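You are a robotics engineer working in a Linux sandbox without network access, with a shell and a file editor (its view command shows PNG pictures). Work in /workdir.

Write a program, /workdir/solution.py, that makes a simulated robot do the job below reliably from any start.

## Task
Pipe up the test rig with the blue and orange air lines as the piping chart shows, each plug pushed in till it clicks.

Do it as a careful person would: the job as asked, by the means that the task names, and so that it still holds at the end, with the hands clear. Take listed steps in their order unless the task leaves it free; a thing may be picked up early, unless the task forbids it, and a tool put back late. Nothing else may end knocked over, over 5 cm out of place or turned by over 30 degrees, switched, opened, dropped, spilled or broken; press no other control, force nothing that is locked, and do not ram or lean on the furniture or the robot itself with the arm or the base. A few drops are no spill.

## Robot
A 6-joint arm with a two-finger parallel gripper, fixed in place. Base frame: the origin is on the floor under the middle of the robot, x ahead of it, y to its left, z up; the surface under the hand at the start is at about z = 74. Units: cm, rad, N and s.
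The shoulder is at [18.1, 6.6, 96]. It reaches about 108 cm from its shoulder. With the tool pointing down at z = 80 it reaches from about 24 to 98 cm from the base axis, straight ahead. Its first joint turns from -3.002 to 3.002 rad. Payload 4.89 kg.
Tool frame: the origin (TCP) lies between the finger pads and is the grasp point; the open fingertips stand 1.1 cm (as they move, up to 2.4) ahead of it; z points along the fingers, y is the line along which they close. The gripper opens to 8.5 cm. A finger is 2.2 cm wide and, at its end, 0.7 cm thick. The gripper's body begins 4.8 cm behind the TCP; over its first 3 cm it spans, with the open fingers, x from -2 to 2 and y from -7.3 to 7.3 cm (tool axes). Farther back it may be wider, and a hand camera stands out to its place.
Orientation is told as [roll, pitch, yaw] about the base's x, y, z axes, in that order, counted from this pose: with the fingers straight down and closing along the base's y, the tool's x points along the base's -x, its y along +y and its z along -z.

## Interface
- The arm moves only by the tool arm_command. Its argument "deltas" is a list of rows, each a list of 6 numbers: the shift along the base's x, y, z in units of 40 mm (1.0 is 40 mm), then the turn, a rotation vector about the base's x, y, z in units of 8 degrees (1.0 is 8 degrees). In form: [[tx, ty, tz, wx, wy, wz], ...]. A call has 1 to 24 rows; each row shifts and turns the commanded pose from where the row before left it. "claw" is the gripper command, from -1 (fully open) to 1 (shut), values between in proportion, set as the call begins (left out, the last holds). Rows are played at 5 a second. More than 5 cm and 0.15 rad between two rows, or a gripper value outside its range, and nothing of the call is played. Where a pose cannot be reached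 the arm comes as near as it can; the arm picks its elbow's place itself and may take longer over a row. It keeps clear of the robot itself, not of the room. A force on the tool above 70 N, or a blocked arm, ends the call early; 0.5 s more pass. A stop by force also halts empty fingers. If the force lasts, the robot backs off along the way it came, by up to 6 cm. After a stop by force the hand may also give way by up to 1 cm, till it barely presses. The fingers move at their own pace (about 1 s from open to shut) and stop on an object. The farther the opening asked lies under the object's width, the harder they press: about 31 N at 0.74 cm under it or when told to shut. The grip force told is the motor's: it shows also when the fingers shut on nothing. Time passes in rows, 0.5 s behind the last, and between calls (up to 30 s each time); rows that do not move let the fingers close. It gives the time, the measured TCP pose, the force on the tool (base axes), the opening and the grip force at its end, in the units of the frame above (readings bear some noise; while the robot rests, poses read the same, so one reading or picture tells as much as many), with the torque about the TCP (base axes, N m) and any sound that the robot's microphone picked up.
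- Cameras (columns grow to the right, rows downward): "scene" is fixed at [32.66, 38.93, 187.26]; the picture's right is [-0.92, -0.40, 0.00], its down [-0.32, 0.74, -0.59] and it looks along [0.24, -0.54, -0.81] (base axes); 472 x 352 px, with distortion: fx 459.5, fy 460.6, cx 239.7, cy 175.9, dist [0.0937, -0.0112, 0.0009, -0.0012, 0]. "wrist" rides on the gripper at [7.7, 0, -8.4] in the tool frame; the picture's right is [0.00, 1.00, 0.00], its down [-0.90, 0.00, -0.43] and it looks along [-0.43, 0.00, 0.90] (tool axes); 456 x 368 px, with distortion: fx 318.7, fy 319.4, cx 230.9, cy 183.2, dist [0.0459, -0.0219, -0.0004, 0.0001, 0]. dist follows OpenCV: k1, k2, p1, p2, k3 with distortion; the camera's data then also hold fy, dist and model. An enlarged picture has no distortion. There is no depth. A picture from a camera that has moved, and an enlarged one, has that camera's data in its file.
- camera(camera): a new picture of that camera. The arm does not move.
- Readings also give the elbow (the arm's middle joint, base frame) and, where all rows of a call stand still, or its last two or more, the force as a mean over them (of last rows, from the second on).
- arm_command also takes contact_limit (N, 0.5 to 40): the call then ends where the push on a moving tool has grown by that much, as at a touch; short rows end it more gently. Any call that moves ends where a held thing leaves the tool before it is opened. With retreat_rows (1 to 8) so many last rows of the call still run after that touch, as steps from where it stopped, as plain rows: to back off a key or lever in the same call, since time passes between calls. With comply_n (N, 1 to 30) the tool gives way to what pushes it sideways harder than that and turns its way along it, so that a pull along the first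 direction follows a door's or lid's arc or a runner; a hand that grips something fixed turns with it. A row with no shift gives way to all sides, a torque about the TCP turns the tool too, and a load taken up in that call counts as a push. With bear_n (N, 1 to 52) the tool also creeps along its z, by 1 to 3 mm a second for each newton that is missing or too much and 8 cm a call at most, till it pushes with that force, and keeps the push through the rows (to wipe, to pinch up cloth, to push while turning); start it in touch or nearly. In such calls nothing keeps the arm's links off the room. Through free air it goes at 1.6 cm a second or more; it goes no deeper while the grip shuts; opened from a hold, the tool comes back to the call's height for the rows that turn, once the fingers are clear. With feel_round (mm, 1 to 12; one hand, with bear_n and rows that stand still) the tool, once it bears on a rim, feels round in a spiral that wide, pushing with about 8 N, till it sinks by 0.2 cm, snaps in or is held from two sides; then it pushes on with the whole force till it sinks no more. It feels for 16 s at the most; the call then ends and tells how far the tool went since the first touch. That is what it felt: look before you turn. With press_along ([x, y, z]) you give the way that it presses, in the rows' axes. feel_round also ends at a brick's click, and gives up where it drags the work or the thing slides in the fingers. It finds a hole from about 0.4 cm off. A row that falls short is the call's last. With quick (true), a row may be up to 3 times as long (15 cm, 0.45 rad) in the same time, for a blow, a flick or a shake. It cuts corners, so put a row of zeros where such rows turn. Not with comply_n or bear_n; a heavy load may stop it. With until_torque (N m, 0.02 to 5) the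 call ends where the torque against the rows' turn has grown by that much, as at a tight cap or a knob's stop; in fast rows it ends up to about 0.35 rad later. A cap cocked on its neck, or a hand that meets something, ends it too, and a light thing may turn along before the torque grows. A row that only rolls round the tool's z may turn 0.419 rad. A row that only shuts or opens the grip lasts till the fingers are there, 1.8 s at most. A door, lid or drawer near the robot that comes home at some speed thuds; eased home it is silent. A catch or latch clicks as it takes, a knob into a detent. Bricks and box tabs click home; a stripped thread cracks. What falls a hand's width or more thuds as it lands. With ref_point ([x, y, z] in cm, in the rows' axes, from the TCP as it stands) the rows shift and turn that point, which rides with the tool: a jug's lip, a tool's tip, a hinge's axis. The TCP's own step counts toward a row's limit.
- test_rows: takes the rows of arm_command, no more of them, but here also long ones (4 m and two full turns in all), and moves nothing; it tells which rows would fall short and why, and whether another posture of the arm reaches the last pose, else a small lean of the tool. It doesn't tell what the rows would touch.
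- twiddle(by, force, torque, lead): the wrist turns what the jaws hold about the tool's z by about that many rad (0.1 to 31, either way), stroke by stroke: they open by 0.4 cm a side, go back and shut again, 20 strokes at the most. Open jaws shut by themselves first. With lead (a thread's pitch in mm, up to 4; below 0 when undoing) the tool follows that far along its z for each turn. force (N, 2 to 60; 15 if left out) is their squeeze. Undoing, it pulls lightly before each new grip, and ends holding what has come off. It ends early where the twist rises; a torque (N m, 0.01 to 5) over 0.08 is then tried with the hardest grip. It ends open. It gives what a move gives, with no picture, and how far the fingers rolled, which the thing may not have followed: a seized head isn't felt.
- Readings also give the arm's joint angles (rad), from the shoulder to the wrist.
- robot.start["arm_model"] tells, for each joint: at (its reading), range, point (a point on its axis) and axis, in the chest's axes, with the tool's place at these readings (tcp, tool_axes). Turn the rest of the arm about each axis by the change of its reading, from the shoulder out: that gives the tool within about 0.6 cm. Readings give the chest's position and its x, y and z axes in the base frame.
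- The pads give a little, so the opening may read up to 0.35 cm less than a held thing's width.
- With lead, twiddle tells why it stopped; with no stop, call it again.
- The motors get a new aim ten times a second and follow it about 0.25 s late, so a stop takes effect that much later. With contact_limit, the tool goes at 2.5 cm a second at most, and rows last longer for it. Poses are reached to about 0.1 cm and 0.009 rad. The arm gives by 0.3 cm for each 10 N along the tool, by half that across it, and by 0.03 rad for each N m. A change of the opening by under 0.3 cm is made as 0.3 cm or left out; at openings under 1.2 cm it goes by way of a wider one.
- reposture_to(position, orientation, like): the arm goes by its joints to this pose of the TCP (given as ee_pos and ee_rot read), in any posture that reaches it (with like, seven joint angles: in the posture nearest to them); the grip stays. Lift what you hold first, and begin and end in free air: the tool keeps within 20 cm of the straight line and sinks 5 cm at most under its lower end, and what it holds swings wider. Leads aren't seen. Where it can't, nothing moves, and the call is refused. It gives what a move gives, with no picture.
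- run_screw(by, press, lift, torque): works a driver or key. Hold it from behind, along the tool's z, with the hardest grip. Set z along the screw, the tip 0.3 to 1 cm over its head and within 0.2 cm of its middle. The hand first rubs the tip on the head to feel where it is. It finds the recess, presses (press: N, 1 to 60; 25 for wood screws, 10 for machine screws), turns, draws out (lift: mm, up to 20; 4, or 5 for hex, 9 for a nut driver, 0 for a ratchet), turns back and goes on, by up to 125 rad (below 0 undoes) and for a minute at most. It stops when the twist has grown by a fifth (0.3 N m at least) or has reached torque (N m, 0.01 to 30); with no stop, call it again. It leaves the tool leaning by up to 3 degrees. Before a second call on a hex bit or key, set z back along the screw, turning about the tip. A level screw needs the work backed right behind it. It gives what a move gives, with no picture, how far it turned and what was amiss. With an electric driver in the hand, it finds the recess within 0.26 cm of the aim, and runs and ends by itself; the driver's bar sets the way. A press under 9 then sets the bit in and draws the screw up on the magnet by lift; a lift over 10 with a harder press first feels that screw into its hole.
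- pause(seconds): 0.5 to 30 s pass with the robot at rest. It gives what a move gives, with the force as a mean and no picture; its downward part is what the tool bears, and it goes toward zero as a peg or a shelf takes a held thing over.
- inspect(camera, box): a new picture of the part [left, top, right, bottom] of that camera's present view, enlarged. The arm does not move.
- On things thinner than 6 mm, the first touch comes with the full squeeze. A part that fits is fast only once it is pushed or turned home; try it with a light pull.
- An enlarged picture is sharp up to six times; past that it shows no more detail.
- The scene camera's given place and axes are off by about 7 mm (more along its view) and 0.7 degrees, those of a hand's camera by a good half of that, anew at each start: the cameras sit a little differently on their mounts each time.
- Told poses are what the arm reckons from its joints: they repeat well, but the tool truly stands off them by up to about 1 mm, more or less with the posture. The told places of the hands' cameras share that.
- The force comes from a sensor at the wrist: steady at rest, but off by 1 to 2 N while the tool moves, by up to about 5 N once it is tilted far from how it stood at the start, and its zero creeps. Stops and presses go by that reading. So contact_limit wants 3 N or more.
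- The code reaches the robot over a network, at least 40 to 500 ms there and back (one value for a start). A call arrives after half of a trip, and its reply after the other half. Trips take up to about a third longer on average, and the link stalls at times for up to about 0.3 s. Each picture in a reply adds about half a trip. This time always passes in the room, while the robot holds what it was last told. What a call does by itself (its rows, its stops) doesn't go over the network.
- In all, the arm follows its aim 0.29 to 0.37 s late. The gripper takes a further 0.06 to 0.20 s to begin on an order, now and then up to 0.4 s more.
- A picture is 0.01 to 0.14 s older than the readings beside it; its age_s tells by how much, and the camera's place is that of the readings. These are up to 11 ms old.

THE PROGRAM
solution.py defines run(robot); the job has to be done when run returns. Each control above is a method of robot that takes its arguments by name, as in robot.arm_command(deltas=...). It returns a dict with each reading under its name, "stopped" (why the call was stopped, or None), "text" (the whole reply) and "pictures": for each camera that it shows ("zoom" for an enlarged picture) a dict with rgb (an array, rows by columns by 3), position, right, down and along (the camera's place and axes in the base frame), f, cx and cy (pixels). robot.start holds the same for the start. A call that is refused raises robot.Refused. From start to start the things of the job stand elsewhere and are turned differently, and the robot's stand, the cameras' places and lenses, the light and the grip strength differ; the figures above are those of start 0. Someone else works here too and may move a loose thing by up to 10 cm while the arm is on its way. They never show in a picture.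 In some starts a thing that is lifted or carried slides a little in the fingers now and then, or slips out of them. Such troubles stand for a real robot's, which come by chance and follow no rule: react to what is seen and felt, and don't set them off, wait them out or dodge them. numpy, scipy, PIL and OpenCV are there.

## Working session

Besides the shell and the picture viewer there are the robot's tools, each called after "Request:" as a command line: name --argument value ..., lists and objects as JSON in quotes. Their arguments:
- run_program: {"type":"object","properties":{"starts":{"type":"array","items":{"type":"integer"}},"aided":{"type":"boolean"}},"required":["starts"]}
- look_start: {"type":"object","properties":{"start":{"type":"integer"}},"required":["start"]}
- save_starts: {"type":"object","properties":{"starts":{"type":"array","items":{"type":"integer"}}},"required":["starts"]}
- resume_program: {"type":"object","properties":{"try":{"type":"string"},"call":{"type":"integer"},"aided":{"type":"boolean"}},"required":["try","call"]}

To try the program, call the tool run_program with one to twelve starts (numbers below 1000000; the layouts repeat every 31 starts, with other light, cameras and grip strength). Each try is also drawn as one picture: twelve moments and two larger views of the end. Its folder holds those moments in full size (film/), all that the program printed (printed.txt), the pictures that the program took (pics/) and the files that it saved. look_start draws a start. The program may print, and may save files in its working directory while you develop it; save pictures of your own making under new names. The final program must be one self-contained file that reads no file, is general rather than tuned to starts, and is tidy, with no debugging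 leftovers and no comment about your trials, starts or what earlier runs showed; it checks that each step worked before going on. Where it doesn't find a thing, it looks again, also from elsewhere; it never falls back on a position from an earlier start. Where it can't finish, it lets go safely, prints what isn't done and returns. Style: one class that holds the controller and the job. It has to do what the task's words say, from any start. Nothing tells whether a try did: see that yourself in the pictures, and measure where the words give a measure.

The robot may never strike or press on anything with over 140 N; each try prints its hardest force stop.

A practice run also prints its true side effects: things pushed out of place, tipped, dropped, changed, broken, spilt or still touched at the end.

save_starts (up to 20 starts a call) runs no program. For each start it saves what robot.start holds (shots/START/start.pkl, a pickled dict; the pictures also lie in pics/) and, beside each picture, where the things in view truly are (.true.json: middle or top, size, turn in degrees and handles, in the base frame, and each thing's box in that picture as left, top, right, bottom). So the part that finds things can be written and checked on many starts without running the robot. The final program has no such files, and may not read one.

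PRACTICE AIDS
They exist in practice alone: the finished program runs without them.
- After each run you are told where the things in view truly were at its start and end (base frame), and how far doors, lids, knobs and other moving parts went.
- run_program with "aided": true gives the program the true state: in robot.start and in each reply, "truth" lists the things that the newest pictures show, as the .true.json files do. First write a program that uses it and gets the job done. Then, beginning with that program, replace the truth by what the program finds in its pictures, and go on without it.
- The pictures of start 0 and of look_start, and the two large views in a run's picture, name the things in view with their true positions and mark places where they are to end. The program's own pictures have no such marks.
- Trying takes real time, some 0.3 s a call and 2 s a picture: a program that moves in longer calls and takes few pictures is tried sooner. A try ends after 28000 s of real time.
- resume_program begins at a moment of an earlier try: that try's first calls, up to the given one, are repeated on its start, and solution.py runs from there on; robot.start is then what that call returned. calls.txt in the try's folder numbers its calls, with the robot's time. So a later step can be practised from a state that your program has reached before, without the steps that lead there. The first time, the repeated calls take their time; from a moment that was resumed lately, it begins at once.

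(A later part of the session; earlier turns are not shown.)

View /workdir/v/a.png

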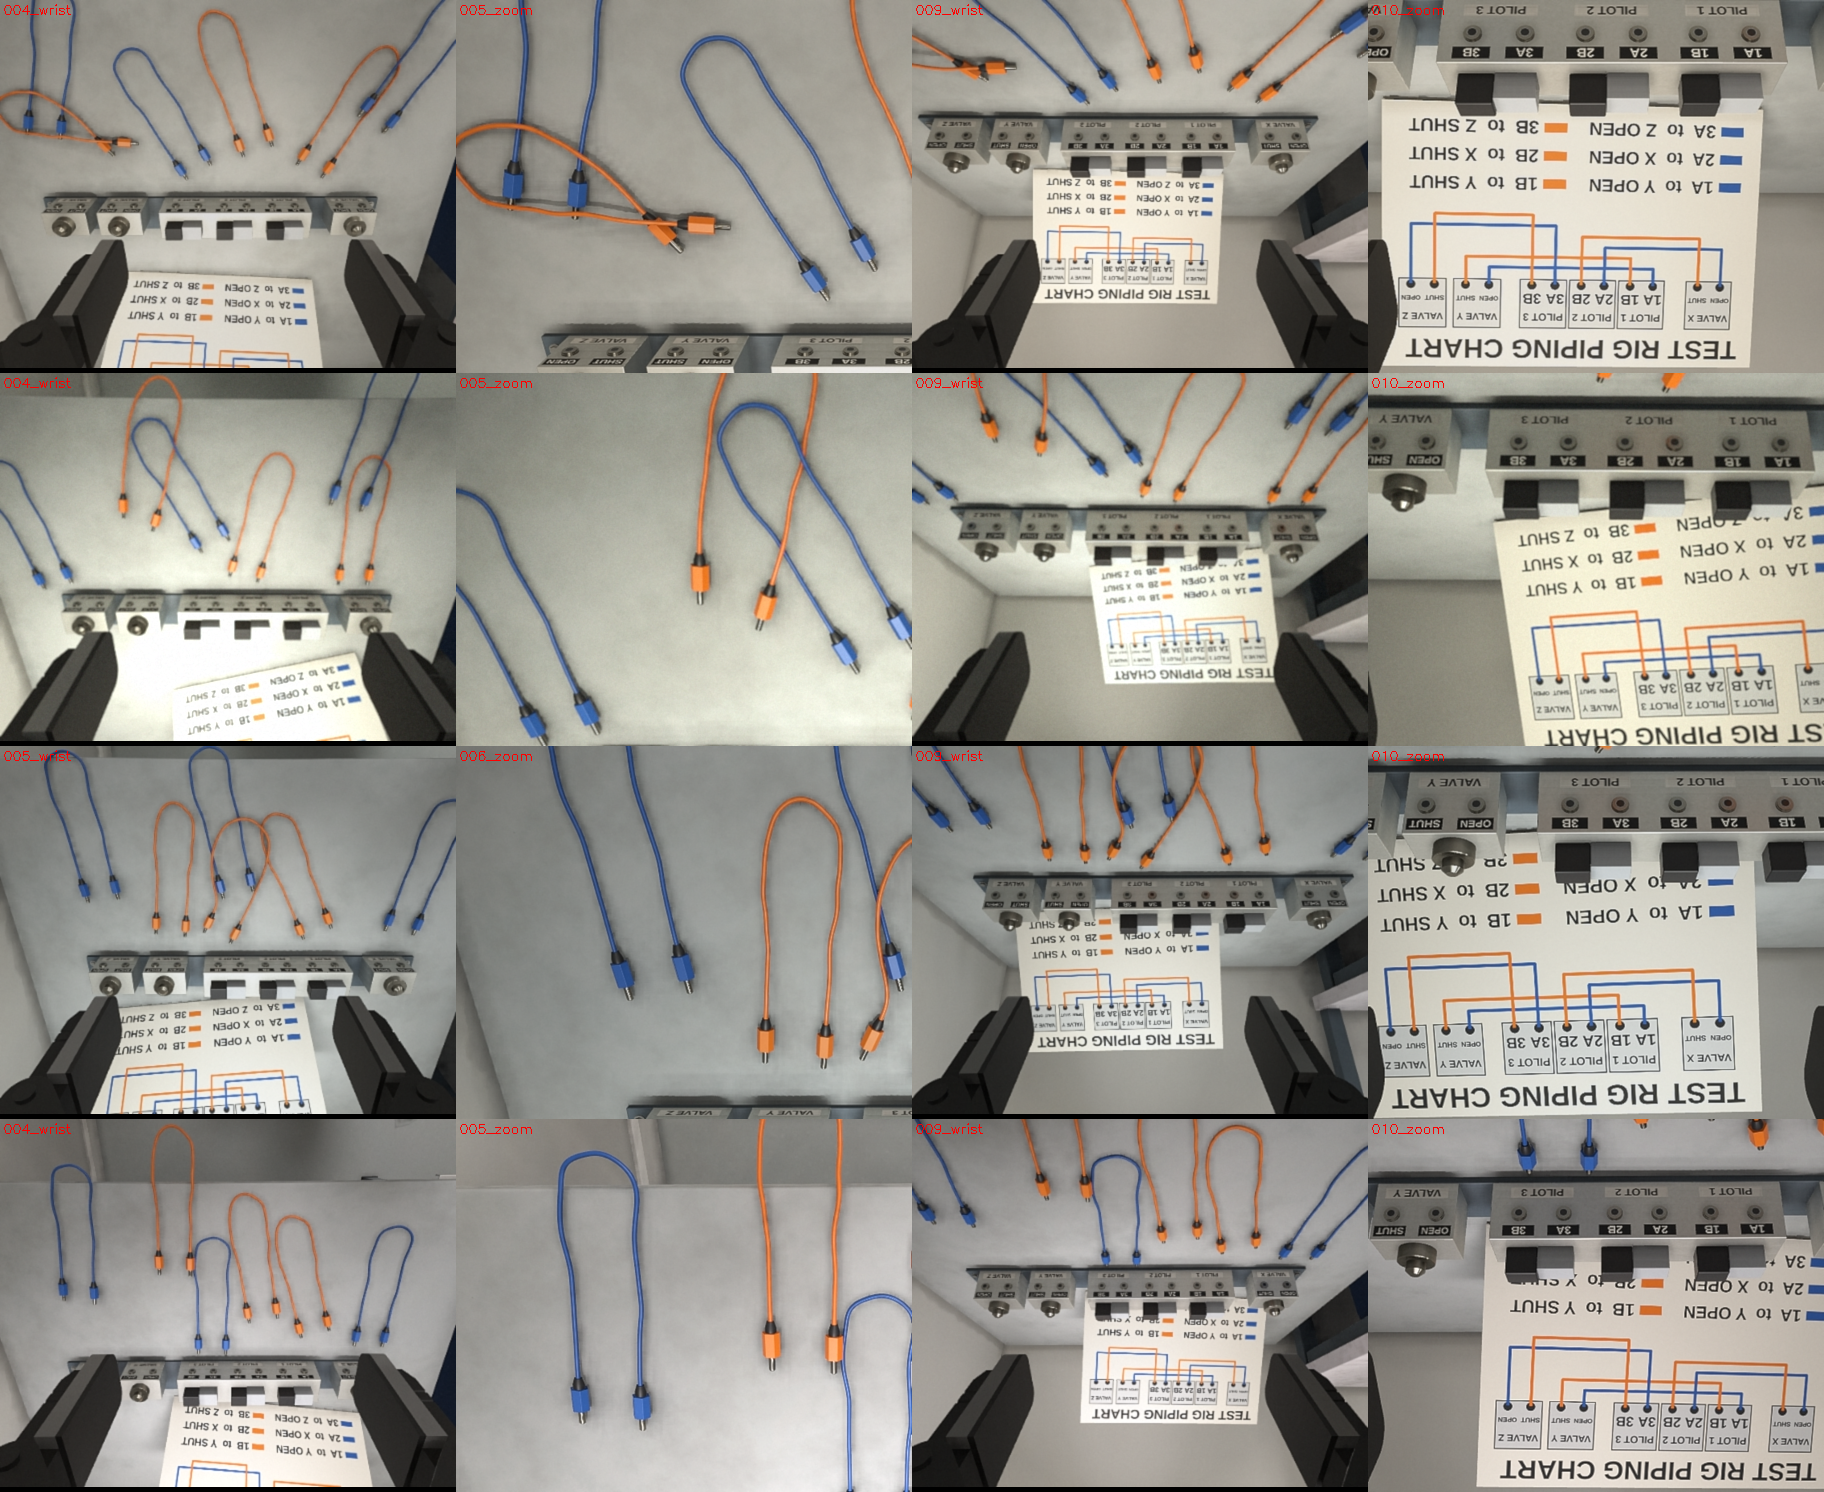

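```bash
cd /workdir; mkdir -p src; cat > src/a_head.py <<'EOF'
"""Pipes up the test rig as the piping chart shows.

The hand camera finds the rig by its port labels, reads the wiring from the chart and traces
the air lines. Each plug is then picked up, measured in the fingers and pushed in until it
clicks. Lengths are in cm, angles in rad, forces in N.
"""
from itertools import combinations, permutations
from types import SimpleNamespace

import cv2
import numpy as np
from scipy import ndimage
from scipy.optimize import least_squares
from scipy.spatial.transform import Rotation

TABLE_Z = 74.0
UP = np.array([0.0, 0.0, 1.0])
TOOL_DOWN = np.diag([-1.0, 1.0, -1.0])
CAMERA_IN_TOOL = np.array([7.7, 0.0, -8.4])
FINGERTIP = 2.35
FINGER_HALF_WIDTH = 1.1
FULL_OPENING = 8.5

# The rig's frame: x into the ports, y to the left, origin on the table under the face's middle.
PORT_Y = 28.25 - np.array([0.0, 4.2, 12.5, 16.7, 21.5, 25.7, 30.5, 34.7, 42.5, 46.7, 52.3, 56.5])
PORT_X, PORT_Z = -0.3, 4.2
LABEL_Z, LABEL_HALF = 5.9, np.array([1.49, 0.545])

# The plug's frame: x toward the stem's tip, origin in the middle of its length.
PLUG_HALF, BODY_FRONT, BODY_REAR = 2.3, 0.9, -1.3
BODY_FLAT, BODY_CORNER = 0.7, 0.808
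STEM_LENGTH = PLUG_HALF - BODY_FRONT
LINE_LENGTH = 42.0
BLUE, ORANGE = -1, 1
COLOUR_NAME = {BLUE: "blue", ORANGE: "orange"}


class PipingJob:
    """The controller and the job."""

    def __init__(self, robot):
        self.robot = robot
        self.state = robot.start
        self.sounds = []
        self.mount = np.zeros(6)
        self.rig = None
        self.wiring = None

EOF
cat > src/b_motion.py <<'EOF'
    # ------------------------------------------------------------------ motion

    @staticmethod
    def turn(yaw=0.0, pitch=0.0, roll=0.0):
        return Rotation.from_euler("xyz", [roll, pitch, yaw]).as_matrix()

    @property
    def position(self):
        return np.array(self.state["ee_pos"], float)

    @property
    def axes(self):
        return self.turn(*self.state["ee_rot"][::-1]) @ TOOL_DOWN

    @property
    def force(self):
        return np.array(self.state.get("mean force", self.state["force"]), float)

    def shift(self, by, turn=(0.0, 0.0, 0.0), step=4.0, rest=1, opening=None, **options):
        """Shifts and turns the commanded pose evenly; tells whether nothing stopped it."""
        by, turn = np.asarray(by, float), np.asarray(turn, float)
        count = int(np.ceil(max(np.linalg.norm(by) / step, np.linalg.norm(turn) / 0.13)))
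        row = np.r_[by / 4.0, turn / np.radians(8.0)] / max(count, 1)
        rows = [row.tolist()] * count + [[0.0] * 6] * rest
        if opening is not None:
            options["claw"] = float(1.0 - 2.0 * opening / FULL_OPENING)
        for first in range(0, len(rows), 24):
            self.state = self.robot.arm_command(deltas=rows[first:first + 24], **options)
            self.sounds.append(str(self.state.get("heard") or ""))
            if self.state["stopped"]:
                return False
        return True

    def move(self, position, axes=None, **options):
        turn = np.zeros(3) if axes is None else Rotation.from_matrix(axes @ self.axes.T).as_rotvec()
        return self.shift(position - self.position, turn, **options)

    def set_opening(self, opening):
        self.shift(np.zeros(3), rest=3, opening=opening)

    def spare_reach(self, position, axes):
        """How far the arm is from being stretched out at this pose."""
        model = self.robot.start["arm_model"]
        point, axis = np.array(model["point"]), np.array(model["axis"])
        tool_length = (np.array(model["tcp"]) - point[5]) @ axis[6]
        wrist = np.array(model["tcp"]) - tool_length * axis[6]
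        sideways, crank = (wrist - point[0]) @ axis[1], (wrist - point[4]) @ axis[5]
        links = np.linalg.norm(np.cross([point[3] - point[1], point[4] - point[3]], axis[1]), axis=1)
        offset = position - tool_length * axes[:, 2] - point[0] - self.robot.start["chest position"]
        out = np.sqrt(max(offset[0] ** 2 + offset[1] ** 2 - sideways ** 2, 1.0))
        heading = np.arctan2(offset[1], offset[0]) - np.arctan2(sideways, out)
        lean = np.arctan2(axes[:2, 2] @ [np.cos(heading), np.sin(heading)], -axes[2, 2])
        return links.sum() - np.hypot(out - crank * np.cos(lean), offset[2] - crank * np.sin(lean))

    def view_from(self, place, yaw=0.0, pitch=0.0, roll=0.0):
        """Brings the hand camera to a place, with the fingers wide open."""
        axes = self.turn(yaw, pitch, roll) @ TOOL_DOWN
        self.move(place - axes @ CAMERA_IN_TOOL, axes, step=4.8, rest=2, opening=FULL_OPENING)

    # ------------------------------------------------------------------ pictures

    @staticmethod
    def as_view(picture):
        axes = np.array([picture["right"], picture["down"], picture["along"]], float)
        return SimpleNamespace(
            rgb=np.asarray(picture["rgb"], np.float32),
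            position=np.array(picture["position"], float),
            axes=Rotation.from_matrix(axes).as_matrix(),
            focal=np.array([picture["f"], picture.get("fy", picture["f"])], float),
            centre=np.array([picture["cx"], picture["cy"]], float),
            distortion=np.array(picture.get("dist", np.zeros(5)), float))

    def look(self):
        return self.as_view(self.robot.camera(camera="wrist")["pictures"]["wrist"])

    def look_at(self, points):
        """An enlarged picture of the part of the present view that holds these points."""
        view = self.as_view(self.robot.start["pictures"]["wrist"])
        mounted = self.turn(*self.robot.start["ee_rot"][::-1]) @ TOOL_DOWN
        view.axes = view.axes @ mounted @ self.axes.T
        view.position = self.position + self.axes @ CAMERA_IN_TOOL
        pixels = self.project(view, points).reshape(-1, 2)
        size = np.array(view.rgb.shape[1::-1])
        low, high = np.clip(pixels.min(0), 0, size), np.clip(pixels.max(0), 0, size)
        half = size / 2 * np.clip(((high - low) / size).max(), 1 / 6, 1)
        middle = np.clip((low + high) / 2, half, size - half)
        box = np.r_[middle - half, middle + half].round().astype(int).tolist()
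        return self.as_view(self.robot.inspect(camera="wrist", box=box)["pictures"]["zoom"])

    def camera_pose(self, view):
        """The camera's place and axes, corrected for how it sits on its mount."""
        tilt = cv2.Rodrigues(self.mount[3:])[0]
        return view.position + self.mount[:3] @ view.axes, tilt @ view.axes

    def project(self, view, points):
        place, axes = self.camera_pose(view)
        local = (np.asarray(points, float) - place) @ axes.T
        flat = np.clip(local[..., :2] / np.maximum(local[..., 2:], 1e-3), -1.4, 1.4)
        x, y = flat[..., 0], flat[..., 1]
        k1, k2, p1, p2, k3 = view.distortion
        r2 = x * x + y * y
        gain = 1 + r2 * (k1 + r2 * (k2 + r2 * k3))
        bent = np.stack([x * gain + 2 * p1 * x * y + p2 * (r2 + 2 * x * x),
                         y * gain + 2 * p2 * x * y + p1 * (r2 + 2 * y * y)], -1)
        return bent * view.focal + view.centre

    def on_level(self, view, pixels, z):
        """Where the rays of these pixels meet the level z."""
        place, axes = self.camera_pose(view)
        flat = (np.asarray(pixels, float).reshape(-1, 1, 2) - view.centre) / view.focal
        flat = cv2.undistortPoints(flat, np.eye(3), view.distortion).reshape(-1, 2)
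        rays = np.c_[flat, np.ones(len(flat))] @ axes
        return place + rays * (z - place[2]) / np.minimum(rays[:, 2:], -1e-3)

    @staticmethod
    def sample(image, pixels, outside=np.nan):
        """The image's values at pixels (column, row) given in an array of any shape."""
        pixels = np.asarray(pixels, float)
        return ndimage.map_coordinates(image, [pixels[..., 1], pixels[..., 0]], order=1, cval=outside)

    @staticmethod
    def tint(rgb):
        """About 1 on orange, -1 on blue and 0 on grey, whatever the light's own colour."""
        red, blue = rgb[..., 0], rgb[..., 2]
        ratio = (red - blue) / (red + blue + 40.0)
        return (ratio - np.nanmedian(ratio)) / 0.42

    @staticmethod
    def grid(first, second):
        return np.stack(np.meshgrid(first, second, indexing="ij"), -1)

EOF
cat > src/c_rig.py <<'EOF'
    # ------------------------------------------------------------------ the rig

    def from_rig(self, x, y, z):
        local = np.stack(np.broadcast_arrays(x, y, z), -1)
        return local @ self.turn(self.rig[2]).T + [self.rig[0], self.rig[1], TABLE_Z]

    def to_rig(self, points):
        return (points - np.array([self.rig[0], self.rig[1], TABLE_Z])) @ self.turn(self.rig[2])

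    def middle_of_lines(self, view, otherwise):
        pixels = np.argwhere((self.tint(view.rgb) > 0.75) & (view.rgb[..., 0] > 110))[:, ::-1]
        if len(pixels) < 30:
            return otherwise
        return np.median(self.on_level(view, pixels, TABLE_Z), axis=0)

    def search_labels(self, view):
        """The pose (x, y, yaw) at which the row of dark port labels fits best, and its score."""
        cell = 0.25
        places = view.position[:2] + self.grid(np.arange(10, 90, cell), np.arange(-70, 70, cell))
        grey = view.rgb.mean(2)

        def level(height):
            points = np.dstack([places, np.full(places.shape[:2], TABLE_Z + LABEL_Z + height)])
            return cv2.blur(self.sample(grey, self.project(view, points), 128.0), (9, 1))

        dark = (level(-0.4) + level(0.0) + level(0.4)) / 3
        light = np.minimum(level(-0.8), level(0.8))
        contrast = np.clip((light - dark) / (light + dark + 20), -0.1, 0.25)
        best = (-np.inf, None)
        for yaw in np.radians(np.arange(-20, 20.1, 0.5)):
            steps = np.round(np.outer(PORT_Y, [-np.sin(yaw), np.cos(yaw)]) / cell).astype(int)
            score = sum(np.roll(contrast, -step, (0, 1)) for step in steps) / len(steps)
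            index = np.unravel_index(score.argmax(), score.shape)
            if score[index] > best[0]:
                best = (score[index], np.r_[places[index], yaw])
        return best

    def measure_labels(self, view, slack):
        """The ports whose labels show within slack of their expected place, with their pixels."""
        cell = 0.03
        offsets = self.grid(np.arange(-57, 58) * cell, np.arange(-25, 26) * cell)
        outward = (np.abs(offsets) - LABEL_HALF).max(2)
        pattern = (np.sin(outward / 0.17 * np.pi) * (np.abs(outward) < 0.17)).astype(np.float32)
        pattern[pattern < 0] *= pattern[pattern > 0].sum() / -pattern[pattern < 0].sum()
        pad = int(slack / cell)
        window = self.grid(np.arange(-57 - pad, 58 + pad) * cell, np.arange(-25 - pad, 26 + pad) * cell)
        grey, found = view.rgb.mean(2), []
        for port, y in enumerate(PORT_Y):
            points = self.from_rig(0.0, y + window[..., 0], LABEL_Z + window[..., 1])
            patch = self.sample(grey, self.project(view, points))
            if np.isnan(patch).any():
                continue
            score = cv2.matchTemplate(patch, pattern, cv2.TM_CCORR)
            i, j = np.unravel_index(score.argmax(), score.shape)
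            if min(i, j) == 0 or max(i, j) == 2 * pad:
                continue
            seen = (patch[i:i + pattern.shape[0], j:j + pattern.shape[1]])[pattern != 0]
            if np.corrcoef(seen, pattern[pattern != 0])[0, 1] < 0.6:
                continue
            peak = np.array([i + self.vertex(score[i - 1:i + 2, j]), j + self.vertex(score[i, j - 1:j + 2])])
            dy, dz = (peak - pad) * cell
            found.append((port, self.project(view, self.from_rig(0.0, y + dy, LABEL_Z + dz))))
        return found

    @staticmethod
    def vertex(three):
        """How far the top of the parabola through three values lies from the middle one."""
        bend = np.minimum(three[0] - 2 * three[1] + three[2], -1e-9)
        return np.clip(0.5 * (three[0] - three[2]) / bend, -0.5, 0.5)

    def fit_rig(self, views, slack):
        """Fits the rig's pose and the camera's seat to the labels; gives each label's miss."""
        sightings = [(view, *map(np.array, zip(*found)))
                     for view in views if (found := self.measure_labels(view, slack))]
        if not sightings:
            return np.zeros(0)

        def misses(values):
            self.rig, self.mount = values[:3], values[3:]
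            rows = []
            for view, ports, pixels in sightings:
                points = self.from_rig(0.0, PORT_Y[ports], LABEL_Z)
                distance = np.linalg.norm(points - view.position, axis=1, keepdims=True)
                rows.append((self.project(view, points) - pixels) / view.focal * distance)
            return np.vstack(rows)

        def residuals(values):
            return np.r_[misses(values).ravel() / 0.04, values[3:6] / 0.4, values[6:] / 0.007]

        fit = least_squares(residuals, np.r_[self.rig, self.mount], loss="soft_l1", x_scale="jac")
        return np.linalg.norm(misses(fit.x), axis=1)

    def find_rig(self):
        """Finds the rig behind the lines, then measures it and the camera's seat from close by."""
        middle = self.middle_of_lines(self.as_view(self.robot.start["pictures"]["wrist"]), self.position)
        self.view_from(np.r_[middle[0] - 12, middle[1], TABLE_Z + 56])
        middle = self.middle_of_lines(self.look(), middle)
        for dx, dy in ((0, 0), (0, -15), (0, 15), (10, 0), (-8, 0), (10, -25), (10, 25)):
            self.view_from(np.r_[max(middle[0] - 28 + dx, 28), middle[1] + dy, TABLE_Z + 34], pitch=-0.7)
            score, self.rig = self.search_labels(self.look())
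            if score > 0.1 and self.measure_rig():
                return True
        return False

    def measure_rig(self):
        self.mount = np.zeros(6)
        views = []
        for x, y, z, yaw, pitch in ((-32, 0, 27, 0.0, -0.6), (-19, 20, 21, 0.0, -0.35),
                                    (-16, 20, 20, -0.6, -0.25), (-13, 0, 21, 0.0, -0.1),
                                    (-17, -17, 20, 0.55, -0.4), (-19, -16, 21, -0.3, -0.4)):
            self.view_from(self.from_rig(x, y, z), self.rig[2] + yaw, pitch)
            views.append(self.look())
            if len(self.fit_rig(views, 0.9)) < 6:
                return False
        misses = self.fit_rig(views, 0.25)
        return len(misses) >= 24 and np.median(misses) < 0.08

    # ------------------------------------------------------------------ the chart

    def read_wiring(self, view):
        """The chart's lines as (colour, port, port), or None where the picture leaves doubt.

        The chart draws the ports as a row of dots in the rig's order. A line runs down from
        its dot, across and up to the other dot; the hand camera sees that upside down.
        """
        grey, tint = view.rgb.max(2), self.tint(view.rgb)
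        paper = cv2.dilate(cv2.blur(grey, (5, 5)), np.ones((25, 25)))
        ink = cv2.GaussianBlur(grey / (paper + 1), (0, 0), 2.0)
        spots = np.argwhere((ink == cv2.erode(ink, np.ones((7, 7)))) & (ink < 0.6))[:, ::-1]
        angles = np.radians(np.arange(-30, 30.1, 1.0))
        reach = np.arange(6.0, 200.0)
        rays = np.stack([np.sin(angles), -np.cos(angles)], -1)[:, None] * reach[:, None]
        dots = []
        for spot in spots:
            along = self.sample(tint, spot + rays, 0.0)
            for colour in (BLUE, ORANGE):
                drawn = ndimage.binary_closing(np.pad(along * colour > 0.3, ((0, 0), (4, 4))), np.ones((1, 8)))
                run = np.cumprod(drawn[:, 4:-4], axis=1)
                best = (run * along * colour).sum(1).argmax()
                if run[best].sum() >= 8:
                    dots.append((spot, colour, spot + rays[best, max(run[best].sum() - 3, 0)]))
        if len(dots) < len(PORT_Y):
            return None
        places = np.array([spot for spot, _, _ in dots], float)
        rows = [np.abs((places - a) @ [b[1] - a[1], a[0] - b[0]]) < 3.5 * np.linalg.norm(b - a)
                for a, b in combinations(places, 2)]
        dots = sorted((dot for dot, kept in zip(dots, max(rows, key=np.sum)) if kept), key=lambda dot: -dot[0][0])
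        if len(dots) != len(PORT_Y):
            return None
        wiring = []
        for colour in (BLUE, ORANGE):
            drawn = cv2.dilate(tint * colour, np.ones((3, 3))) > 0.3
            for a, b in combinations([port for port, dot in enumerate(dots) if dot[1] == colour], 2):
                across = np.linspace(dots[a][2], dots[b][2], 100)
                if self.sample(drawn.astype(np.float32), across, 0.0).mean() > 0.85:
                    wiring.append((colour, a, b))
        ports = sorted(port for _, a, b in wiring for port in (a, b))
        return wiring if ports == list(range(len(PORT_Y))) else None

    def read_chart(self):
        """Reads the chart behind the rig until two pictures agree."""
        readings = []
        for x, y, z in ((-22, 0, 34), (-16, -6, 32), (-16, 6, 32), (-10, 0, 34), (-24, -12, 38), (-24, 12, 38)):
            self.view_from(self.from_rig(x, y, z), self.rig[2], -0.75)
            view = self.look()
            lit = view.rgb.max(2) > 0.5 * np.percentile(view.rgb, 95)
            points = self.on_level(view, np.argwhere((np.abs(self.tint(view.rgb)) > 0.4) & lit)[:, ::-1], TABLE_Z)
            local = self.to_rig(points)
            points = points[(local[:, 0] > 12) & (np.abs(local[:, 1] - y) < 0.55 * (local[:, 0] - x))]
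            if len(points) < 50:
                continue
            corners = np.percentile(self.project(view, points), [1, 99], axis=0) + [[-12], [12]]
            wiring = self.read_wiring(self.look_at(self.on_level(view, corners, TABLE_Z)))
            if wiring and wiring in readings:
                self.wiring = wiring
                return True
            readings.append(wiring)
        return False

EOF
cat > build.sh <<'EOF'
#!/bin/bash
cd /workdir; cat src/[a-y]_*.py ${1:-src/z_main.py} > solution.py
EOF
chmod +x build.sh; echo > src/z_main.py; ./build.sh
cat > t2.py <<'EOF'
import pickle,time,numpy as np,sys
from types import SimpleNamespace
from solution import *
np.set_printoptions(precision=3,suppress=True,linewidth=160)
for i in range(12):
    S=pickle.load(open(f'runs/011_start{i}/survey.pkl','rb'))
    st=pickle.load(open(f'shots/{i}/start.pkl','rb'))
    j=PipingJob(SimpleNamespace(start=st))
    V=[j.as_view(list(r['pictures'].values())[0]) for a,r in S]
    t=time.time();sc,j.rig=j.search_labels(V[4]);t=time.time()-t
    r0=j.rig.copy()
    m=j.fit_rig(V[4:6],0.9)
    print(i,round(sc,3),round(j.search_labels(V[1])[0],3),r0,j.rig,len(m),np.round(np.median(m),3),round(t,1),j.read_wiring(V[5]), round(j.spare_reach(j.from_rig(-1.9,PORT_Y[-1],6),TOOL_DOWN),1))
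EOF
python3 t2.py
```

```text
0 0.193 0.127 [ 74.96 -32.66   0.  ] [ 75.371 -32.497  -0.   ] 18 0.016 0.2 None -18.4
1 0.195 0.107 [ 75.02 -32.65   0.  ] [ 75.281 -32.504  -0.001] 18 0.02 0.2 [(-1, 0, 4), (-1, 2, 8), (-1, 6, 11), (1, 1, 5), (1, 3, 9), (1, 7, 10)] -18.4
2 0.205 0.125 [ 79.4  -28.25   0.  ] [ 79.228 -27.952  -0.004] 18 0.025 0.2 None -18.4
3 0.22 0.165 [ 88.95  -23.25    0.009] [ 90.107 -23.034  -0.007] 18 0.021 0.2 None -24.4
4 0.194 0.133 [ 67.04  -33.2    -0.009] [ 67.04  -33.2    -0.009] 0 nan 0.2 None -12.7
5 0.242 0.147 [ 84.6 -27.3   0. ] [ 84.075 -27.35    0.003] 18 0.021 0.2 [(-1, 0, 4), (-1, 2, 8), (-1, 6, 11), (1, 1, 5), (1, 3, 9), (1, 7, 10)] -22.1
6 0.197 0.145 [ 76.39 -38.12   0.  ] [ 75.815 -38.003  -0.007] 18 0.023 0.2 [(-1, 0, 4), (-1, 2, 8), (-1, 6, 11), (1, 1, 5), (1, 3, 9), (1, 7, 10)] -22.4
7 0.244 0.17 [ 84.9   -28.2     0.009] [ 85.894 -28.051  -0.004] 18 0.027 0.2 [(-1, 0, 4), (-1, 2, 8), (-1, 6, 11), (1, 1, 5), (1, 3, 9), (1, 7, 10)] -23.8
8 0.184 0.083 [ 66.71 -22.28   0.  ] [ 66.71 -22.28   0.  ] 0 nan 0.2 None -5.0
9 0.21 0.155 [ 84.25  -32.86    0.009] [ 84.334 -32.438   0.002] 19 0.024 0.2 [(-1, 0, 4), (-1, 2, 8), (-1, 6, 11), (1, 1, 5), (1, 3, 9), (1, 7, 10)] -25.3
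10 0.16 0.045 [ 66.88  -27.57    0.009] [ 66.88  -27.57    0.009] 0 nan 0.2 None -9.0
11 0.212 0.139 [ 89.74 -21.92   0.  ] [ 89.968 -21.859   0.005] 19 0.026 0.2 None -23.9
numpy/_core/fromnumeric.py:3860: RuntimeWarning: Mean of empty slice.
  return _methods._mean(a, axis=axis, dtype=dtype,
numpy/_core/_methods.py:144: RuntimeWarning: invalid value encountered in scalar divide
  ret = ret.dtype.type(ret / rcount)
```

```bash
cd /workdir; ls; cat build.sh; cat src/a_head.py src/b_motion.py
```

```text
build.sh
cam.py
geo.py
lib0.py
mont.py
pics
runs
shots
solution.py
src
start0
t1.py
t2.py
v
#!/bin/bash
cd /workdir; cat src/[a-y]_*.py ${1:-src/z_main.py} > solution.py
"""Pipes up the test rig as the piping chart shows.

The hand camera finds the rig by its port labels, reads the wiring from the chart and traces
the air lines. Each plug is then picked up, measured in the fingers and pushed in until it
clicks. Lengths are in cm, angles in rad, forces in N.
"""
from itertools import combinations, permutations
from types import SimpleNamespace

import cv2
import numpy as np
from scipy import ndimage
from scipy.optimize import least_squares
from scipy.spatial.transform import Rotation

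TABLE_Z = 74.0
UP = np.array([0.0, 0.0, 1.0])
TOOL_DOWN = np.diag([-1.0, 1.0, -1.0])
CAMERA_IN_TOOL = np.array([7.7, 0.0, -8.4])
FINGERTIP = 2.35
FINGER_HALF_WIDTH = 1.1
FULL_OPENING = 8.5

# The rig's frame: x into the ports, y to the left, origin on the table under the face's middle.
PORT_Y = 28.25 - np.array([0.0, 4.2, 12.5, 16.7, 21.5, 25.7, 30.5, 34.7, 42.5, 46.7, 52.3, 56.5])
PORT_X, PORT_Z = -0.3, 4.2
LABEL_Z, LABEL_HALF = 5.9, np.array([1.49, 0.545])

# The plug's frame: x toward the stem's tip, origin in the middle of its length.
PLUG_HALF, BODY_FRONT, BODY_REAR = 2.3, 0.9, -1.3
BODY_FLAT, BODY_CORNER = 0.7, 0.808
STEM_LENGTH = PLUG_HALF - BODY_FRONT
LINE_LENGTH = 42.0
BLUE, ORANGE = -1, 1
COLOUR_NAME = {BLUE: "blue", ORANGE: "orange"}


class PipingJob:
    """The controller and the job."""

    def __init__(self, robot):
        self.robot = robot
        self.state = robot.start
        self.sounds = []
        self.mount = np.zeros(6)
        self.rig = None
        self.wiring = None

    # ------------------------------------------------------------------ motion

    @staticmethod
    def turn(yaw=0.0, pitch=0.0, roll=0.0):
        return Rotation.from_euler("xyz", [roll, pitch, yaw]).as_matrix()

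    @property
    def position(self):
        return np.array(self.state["ee_pos"], float)

    @property
    def axes(self):
        return self.turn(*self.state["ee_rot"][::-1]) @ TOOL_DOWN

    @property
    def force(self):
        return np.array(self.state.get("mean force", self.state["force"]), float)

    def shift(self, by, turn=(0.0, 0.0, 0.0), step=4.0, rest=1, opening=None, **options):
        """Shifts and turns the commanded pose evenly; tells whether nothing stopped it."""
        by, turn = np.asarray(by, float), np.asarray(turn, float)
        count = int(np.ceil(max(np.linalg.norm(by) / step, np.linalg.norm(turn) / 0.13)))
        row = np.r_[by / 4.0, turn / np.radians(8.0)] / max(count, 1)
        rows = [row.tolist()] * count + [[0.0] * 6] * rest
        if opening is not None:
            options["claw"] = float(1.0 - 2.0 * opening / FULL_OPENING)
        for first in range(0, len(rows), 24):
            self.state = self.robot.arm_command(deltas=rows[first:first + 24], **options)
            self.sounds.append(str(self.state.get("heard") or ""))
            if self.state["stopped"]:
                return False
        return True

    def move(self, position, axes=None, **options):
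        turn = np.zeros(3) if axes is None else Rotation.from_matrix(axes @ self.axes.T).as_rotvec()
        return self.shift(position - self.position, turn, **options)

    def set_opening(self, opening):
        self.shift(np.zeros(3), rest=3, opening=opening)

    def spare_reach(self, position, axes):
        """How far the arm is from being stretched out at this pose."""
        model = self.robot.start["arm_model"]
        point, axis = np.array(model["point"]), np.array(model["axis"])
        tool_length = (np.array(model["tcp"]) - point[5]) @ axis[6]
        wrist = np.array(model["tcp"]) - tool_length * axis[6]
        sideways, crank = (wrist - point[0]) @ axis[1], (wrist - point[4]) @ axis[5]
        links = np.linalg.norm(np.cross([point[3] - point[1], point[4] - point[3]], axis[1]), axis=1)
        offset = position - tool_length * axes[:, 2] - point[0] - self.robot.start["chest position"]
        out = np.sqrt(max(offset[0] ** 2 + offset[1] ** 2 - sideways ** 2, 1.0))
        heading = np.arctan2(offset[1], offset[0]) - np.arctan2(sideways, out)
        lean = np.arctan2(axes[:2, 2] @ [np.cos(heading), np.sin(heading)], -axes[2, 2])
        return links.sum() - np.hypot(out - crank * np.cos(lean), offset[2] - crank * np.sin(lean))

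    def view_from(self, place, yaw=0.0, pitch=0.0, roll=0.0):
        """Brings the hand camera to a place, with the fingers wide open."""
        axes = self.turn(yaw, pitch, roll) @ TOOL_DOWN
        self.move(place - axes @ CAMERA_IN_TOOL, axes, step=4.8, rest=2, opening=FULL_OPENING)

    # ------------------------------------------------------------------ pictures

    @staticmethod
    def as_view(picture):
        axes = np.array([picture["right"], picture["down"], picture["along"]], float)
        return SimpleNamespace(
            rgb=np.asarray(picture["rgb"], np.float32),
            position=np.array(picture["position"], float),
            axes=Rotation.from_matrix(axes).as_matrix(),
            focal=np.array([picture["f"], picture.get("fy", picture["f"])], float),
            centre=np.array([picture["cx"], picture["cy"]], float),
            distortion=np.array(picture.get("dist", np.zeros(5)), float))

    def look(self):
        return self.as_view(self.robot.camera(camera="wrist")["pictures"]["wrist"])

    def look_at(self, points):
        """An enlarged picture of the part of the present view that holds these points."""
        view = self.as_view(self.robot.start["pictures"]["wrist"])
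        mounted = self.turn(*self.robot.start["ee_rot"][::-1]) @ TOOL_DOWN
        view.axes = view.axes @ mounted @ self.axes.T
        view.position = self.position + self.axes @ CAMERA_IN_TOOL
        pixels = self.project(view, points).reshape(-1, 2)
        size = np.array(view.rgb.shape[1::-1])
        low, high = np.clip(pixels.min(0), 0, size), np.clip(pixels.max(0), 0, size)
        half = size / 2 * np.clip(((high - low) / size).max(), 1 / 6, 1)
        middle = np.clip((low + high) / 2, half, size - half)
        box = np.r_[middle - half, middle + half].round().astype(int).tolist()
        return self.as_view(self.robot.inspect(camera="wrist", box=box)["pictures"]["zoom"])

    def camera_pose(self, view):
        """The camera's place and axes, corrected for how it sits on its mount."""
        tilt = cv2.Rodrigues(self.mount[3:])[0]
        return view.position + self.mount[:3] @ view.axes, tilt @ view.axes

    def project(self, view, points):
        place, axes = self.camera_pose(view)
        local = (np.asarray(points, float) - place) @ axes.T
        flat = np.clip(local[..., :2] / np.maximum(local[..., 2:], 1e-3), -1.4, 1.4)
        x, y = flat[..., 0], flat[..., 1]
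        k1, k2, p1, p2, k3 = view.distortion
        r2 = x * x + y * y
        gain = 1 + r2 * (k1 + r2 * (k2 + r2 * k3))
        bent = np.stack([x * gain + 2 * p1 * x * y + p2 * (r2 + 2 * x * x),
                         y * gain + 2 * p2 * x * y + p1 * (r2 + 2 * y * y)], -1)
        return bent * view.focal + view.centre

    def on_level(self, view, pixels, z):
        """Where the rays of these pixels meet the level z."""
        place, axes = self.camera_pose(view)
        flat = (np.asarray(pixels, float).reshape(-1, 1, 2) - view.centre) / view.focal
        flat = cv2.undistortPoints(flat, np.eye(3), view.distortion).reshape(-1, 2)
        rays = np.c_[flat, np.ones(len(flat))] @ axes
        return place + rays * (z - place[2]) / np.minimum(rays[:, 2:], -1e-3)

    @staticmethod
    def sample(image, pixels, outside=np.nan):
        """The image's values at pixels (column, row) given in an array of any shape."""
        pixels = np.asarray(pixels, float)
        return ndimage.map_coordinates(image, [pixels[..., 1], pixels[..., 0]], order=1, cval=outside)

    @staticmethod
    def tint(rgb):
        """About 1 on orange, -1 on blue and 0 on grey, whatever the light's own colour."""
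        red, blue = rgb[..., 0], rgb[..., 2]
        ratio = (red - blue) / (red + blue + 40.0)
        return (ratio - np.nanmedian(ratio)) / 0.42

    @staticmethod
    def grid(first, second):
        return np.stack(np.meshgrid(first, second, indexing="ij"), -1)
```

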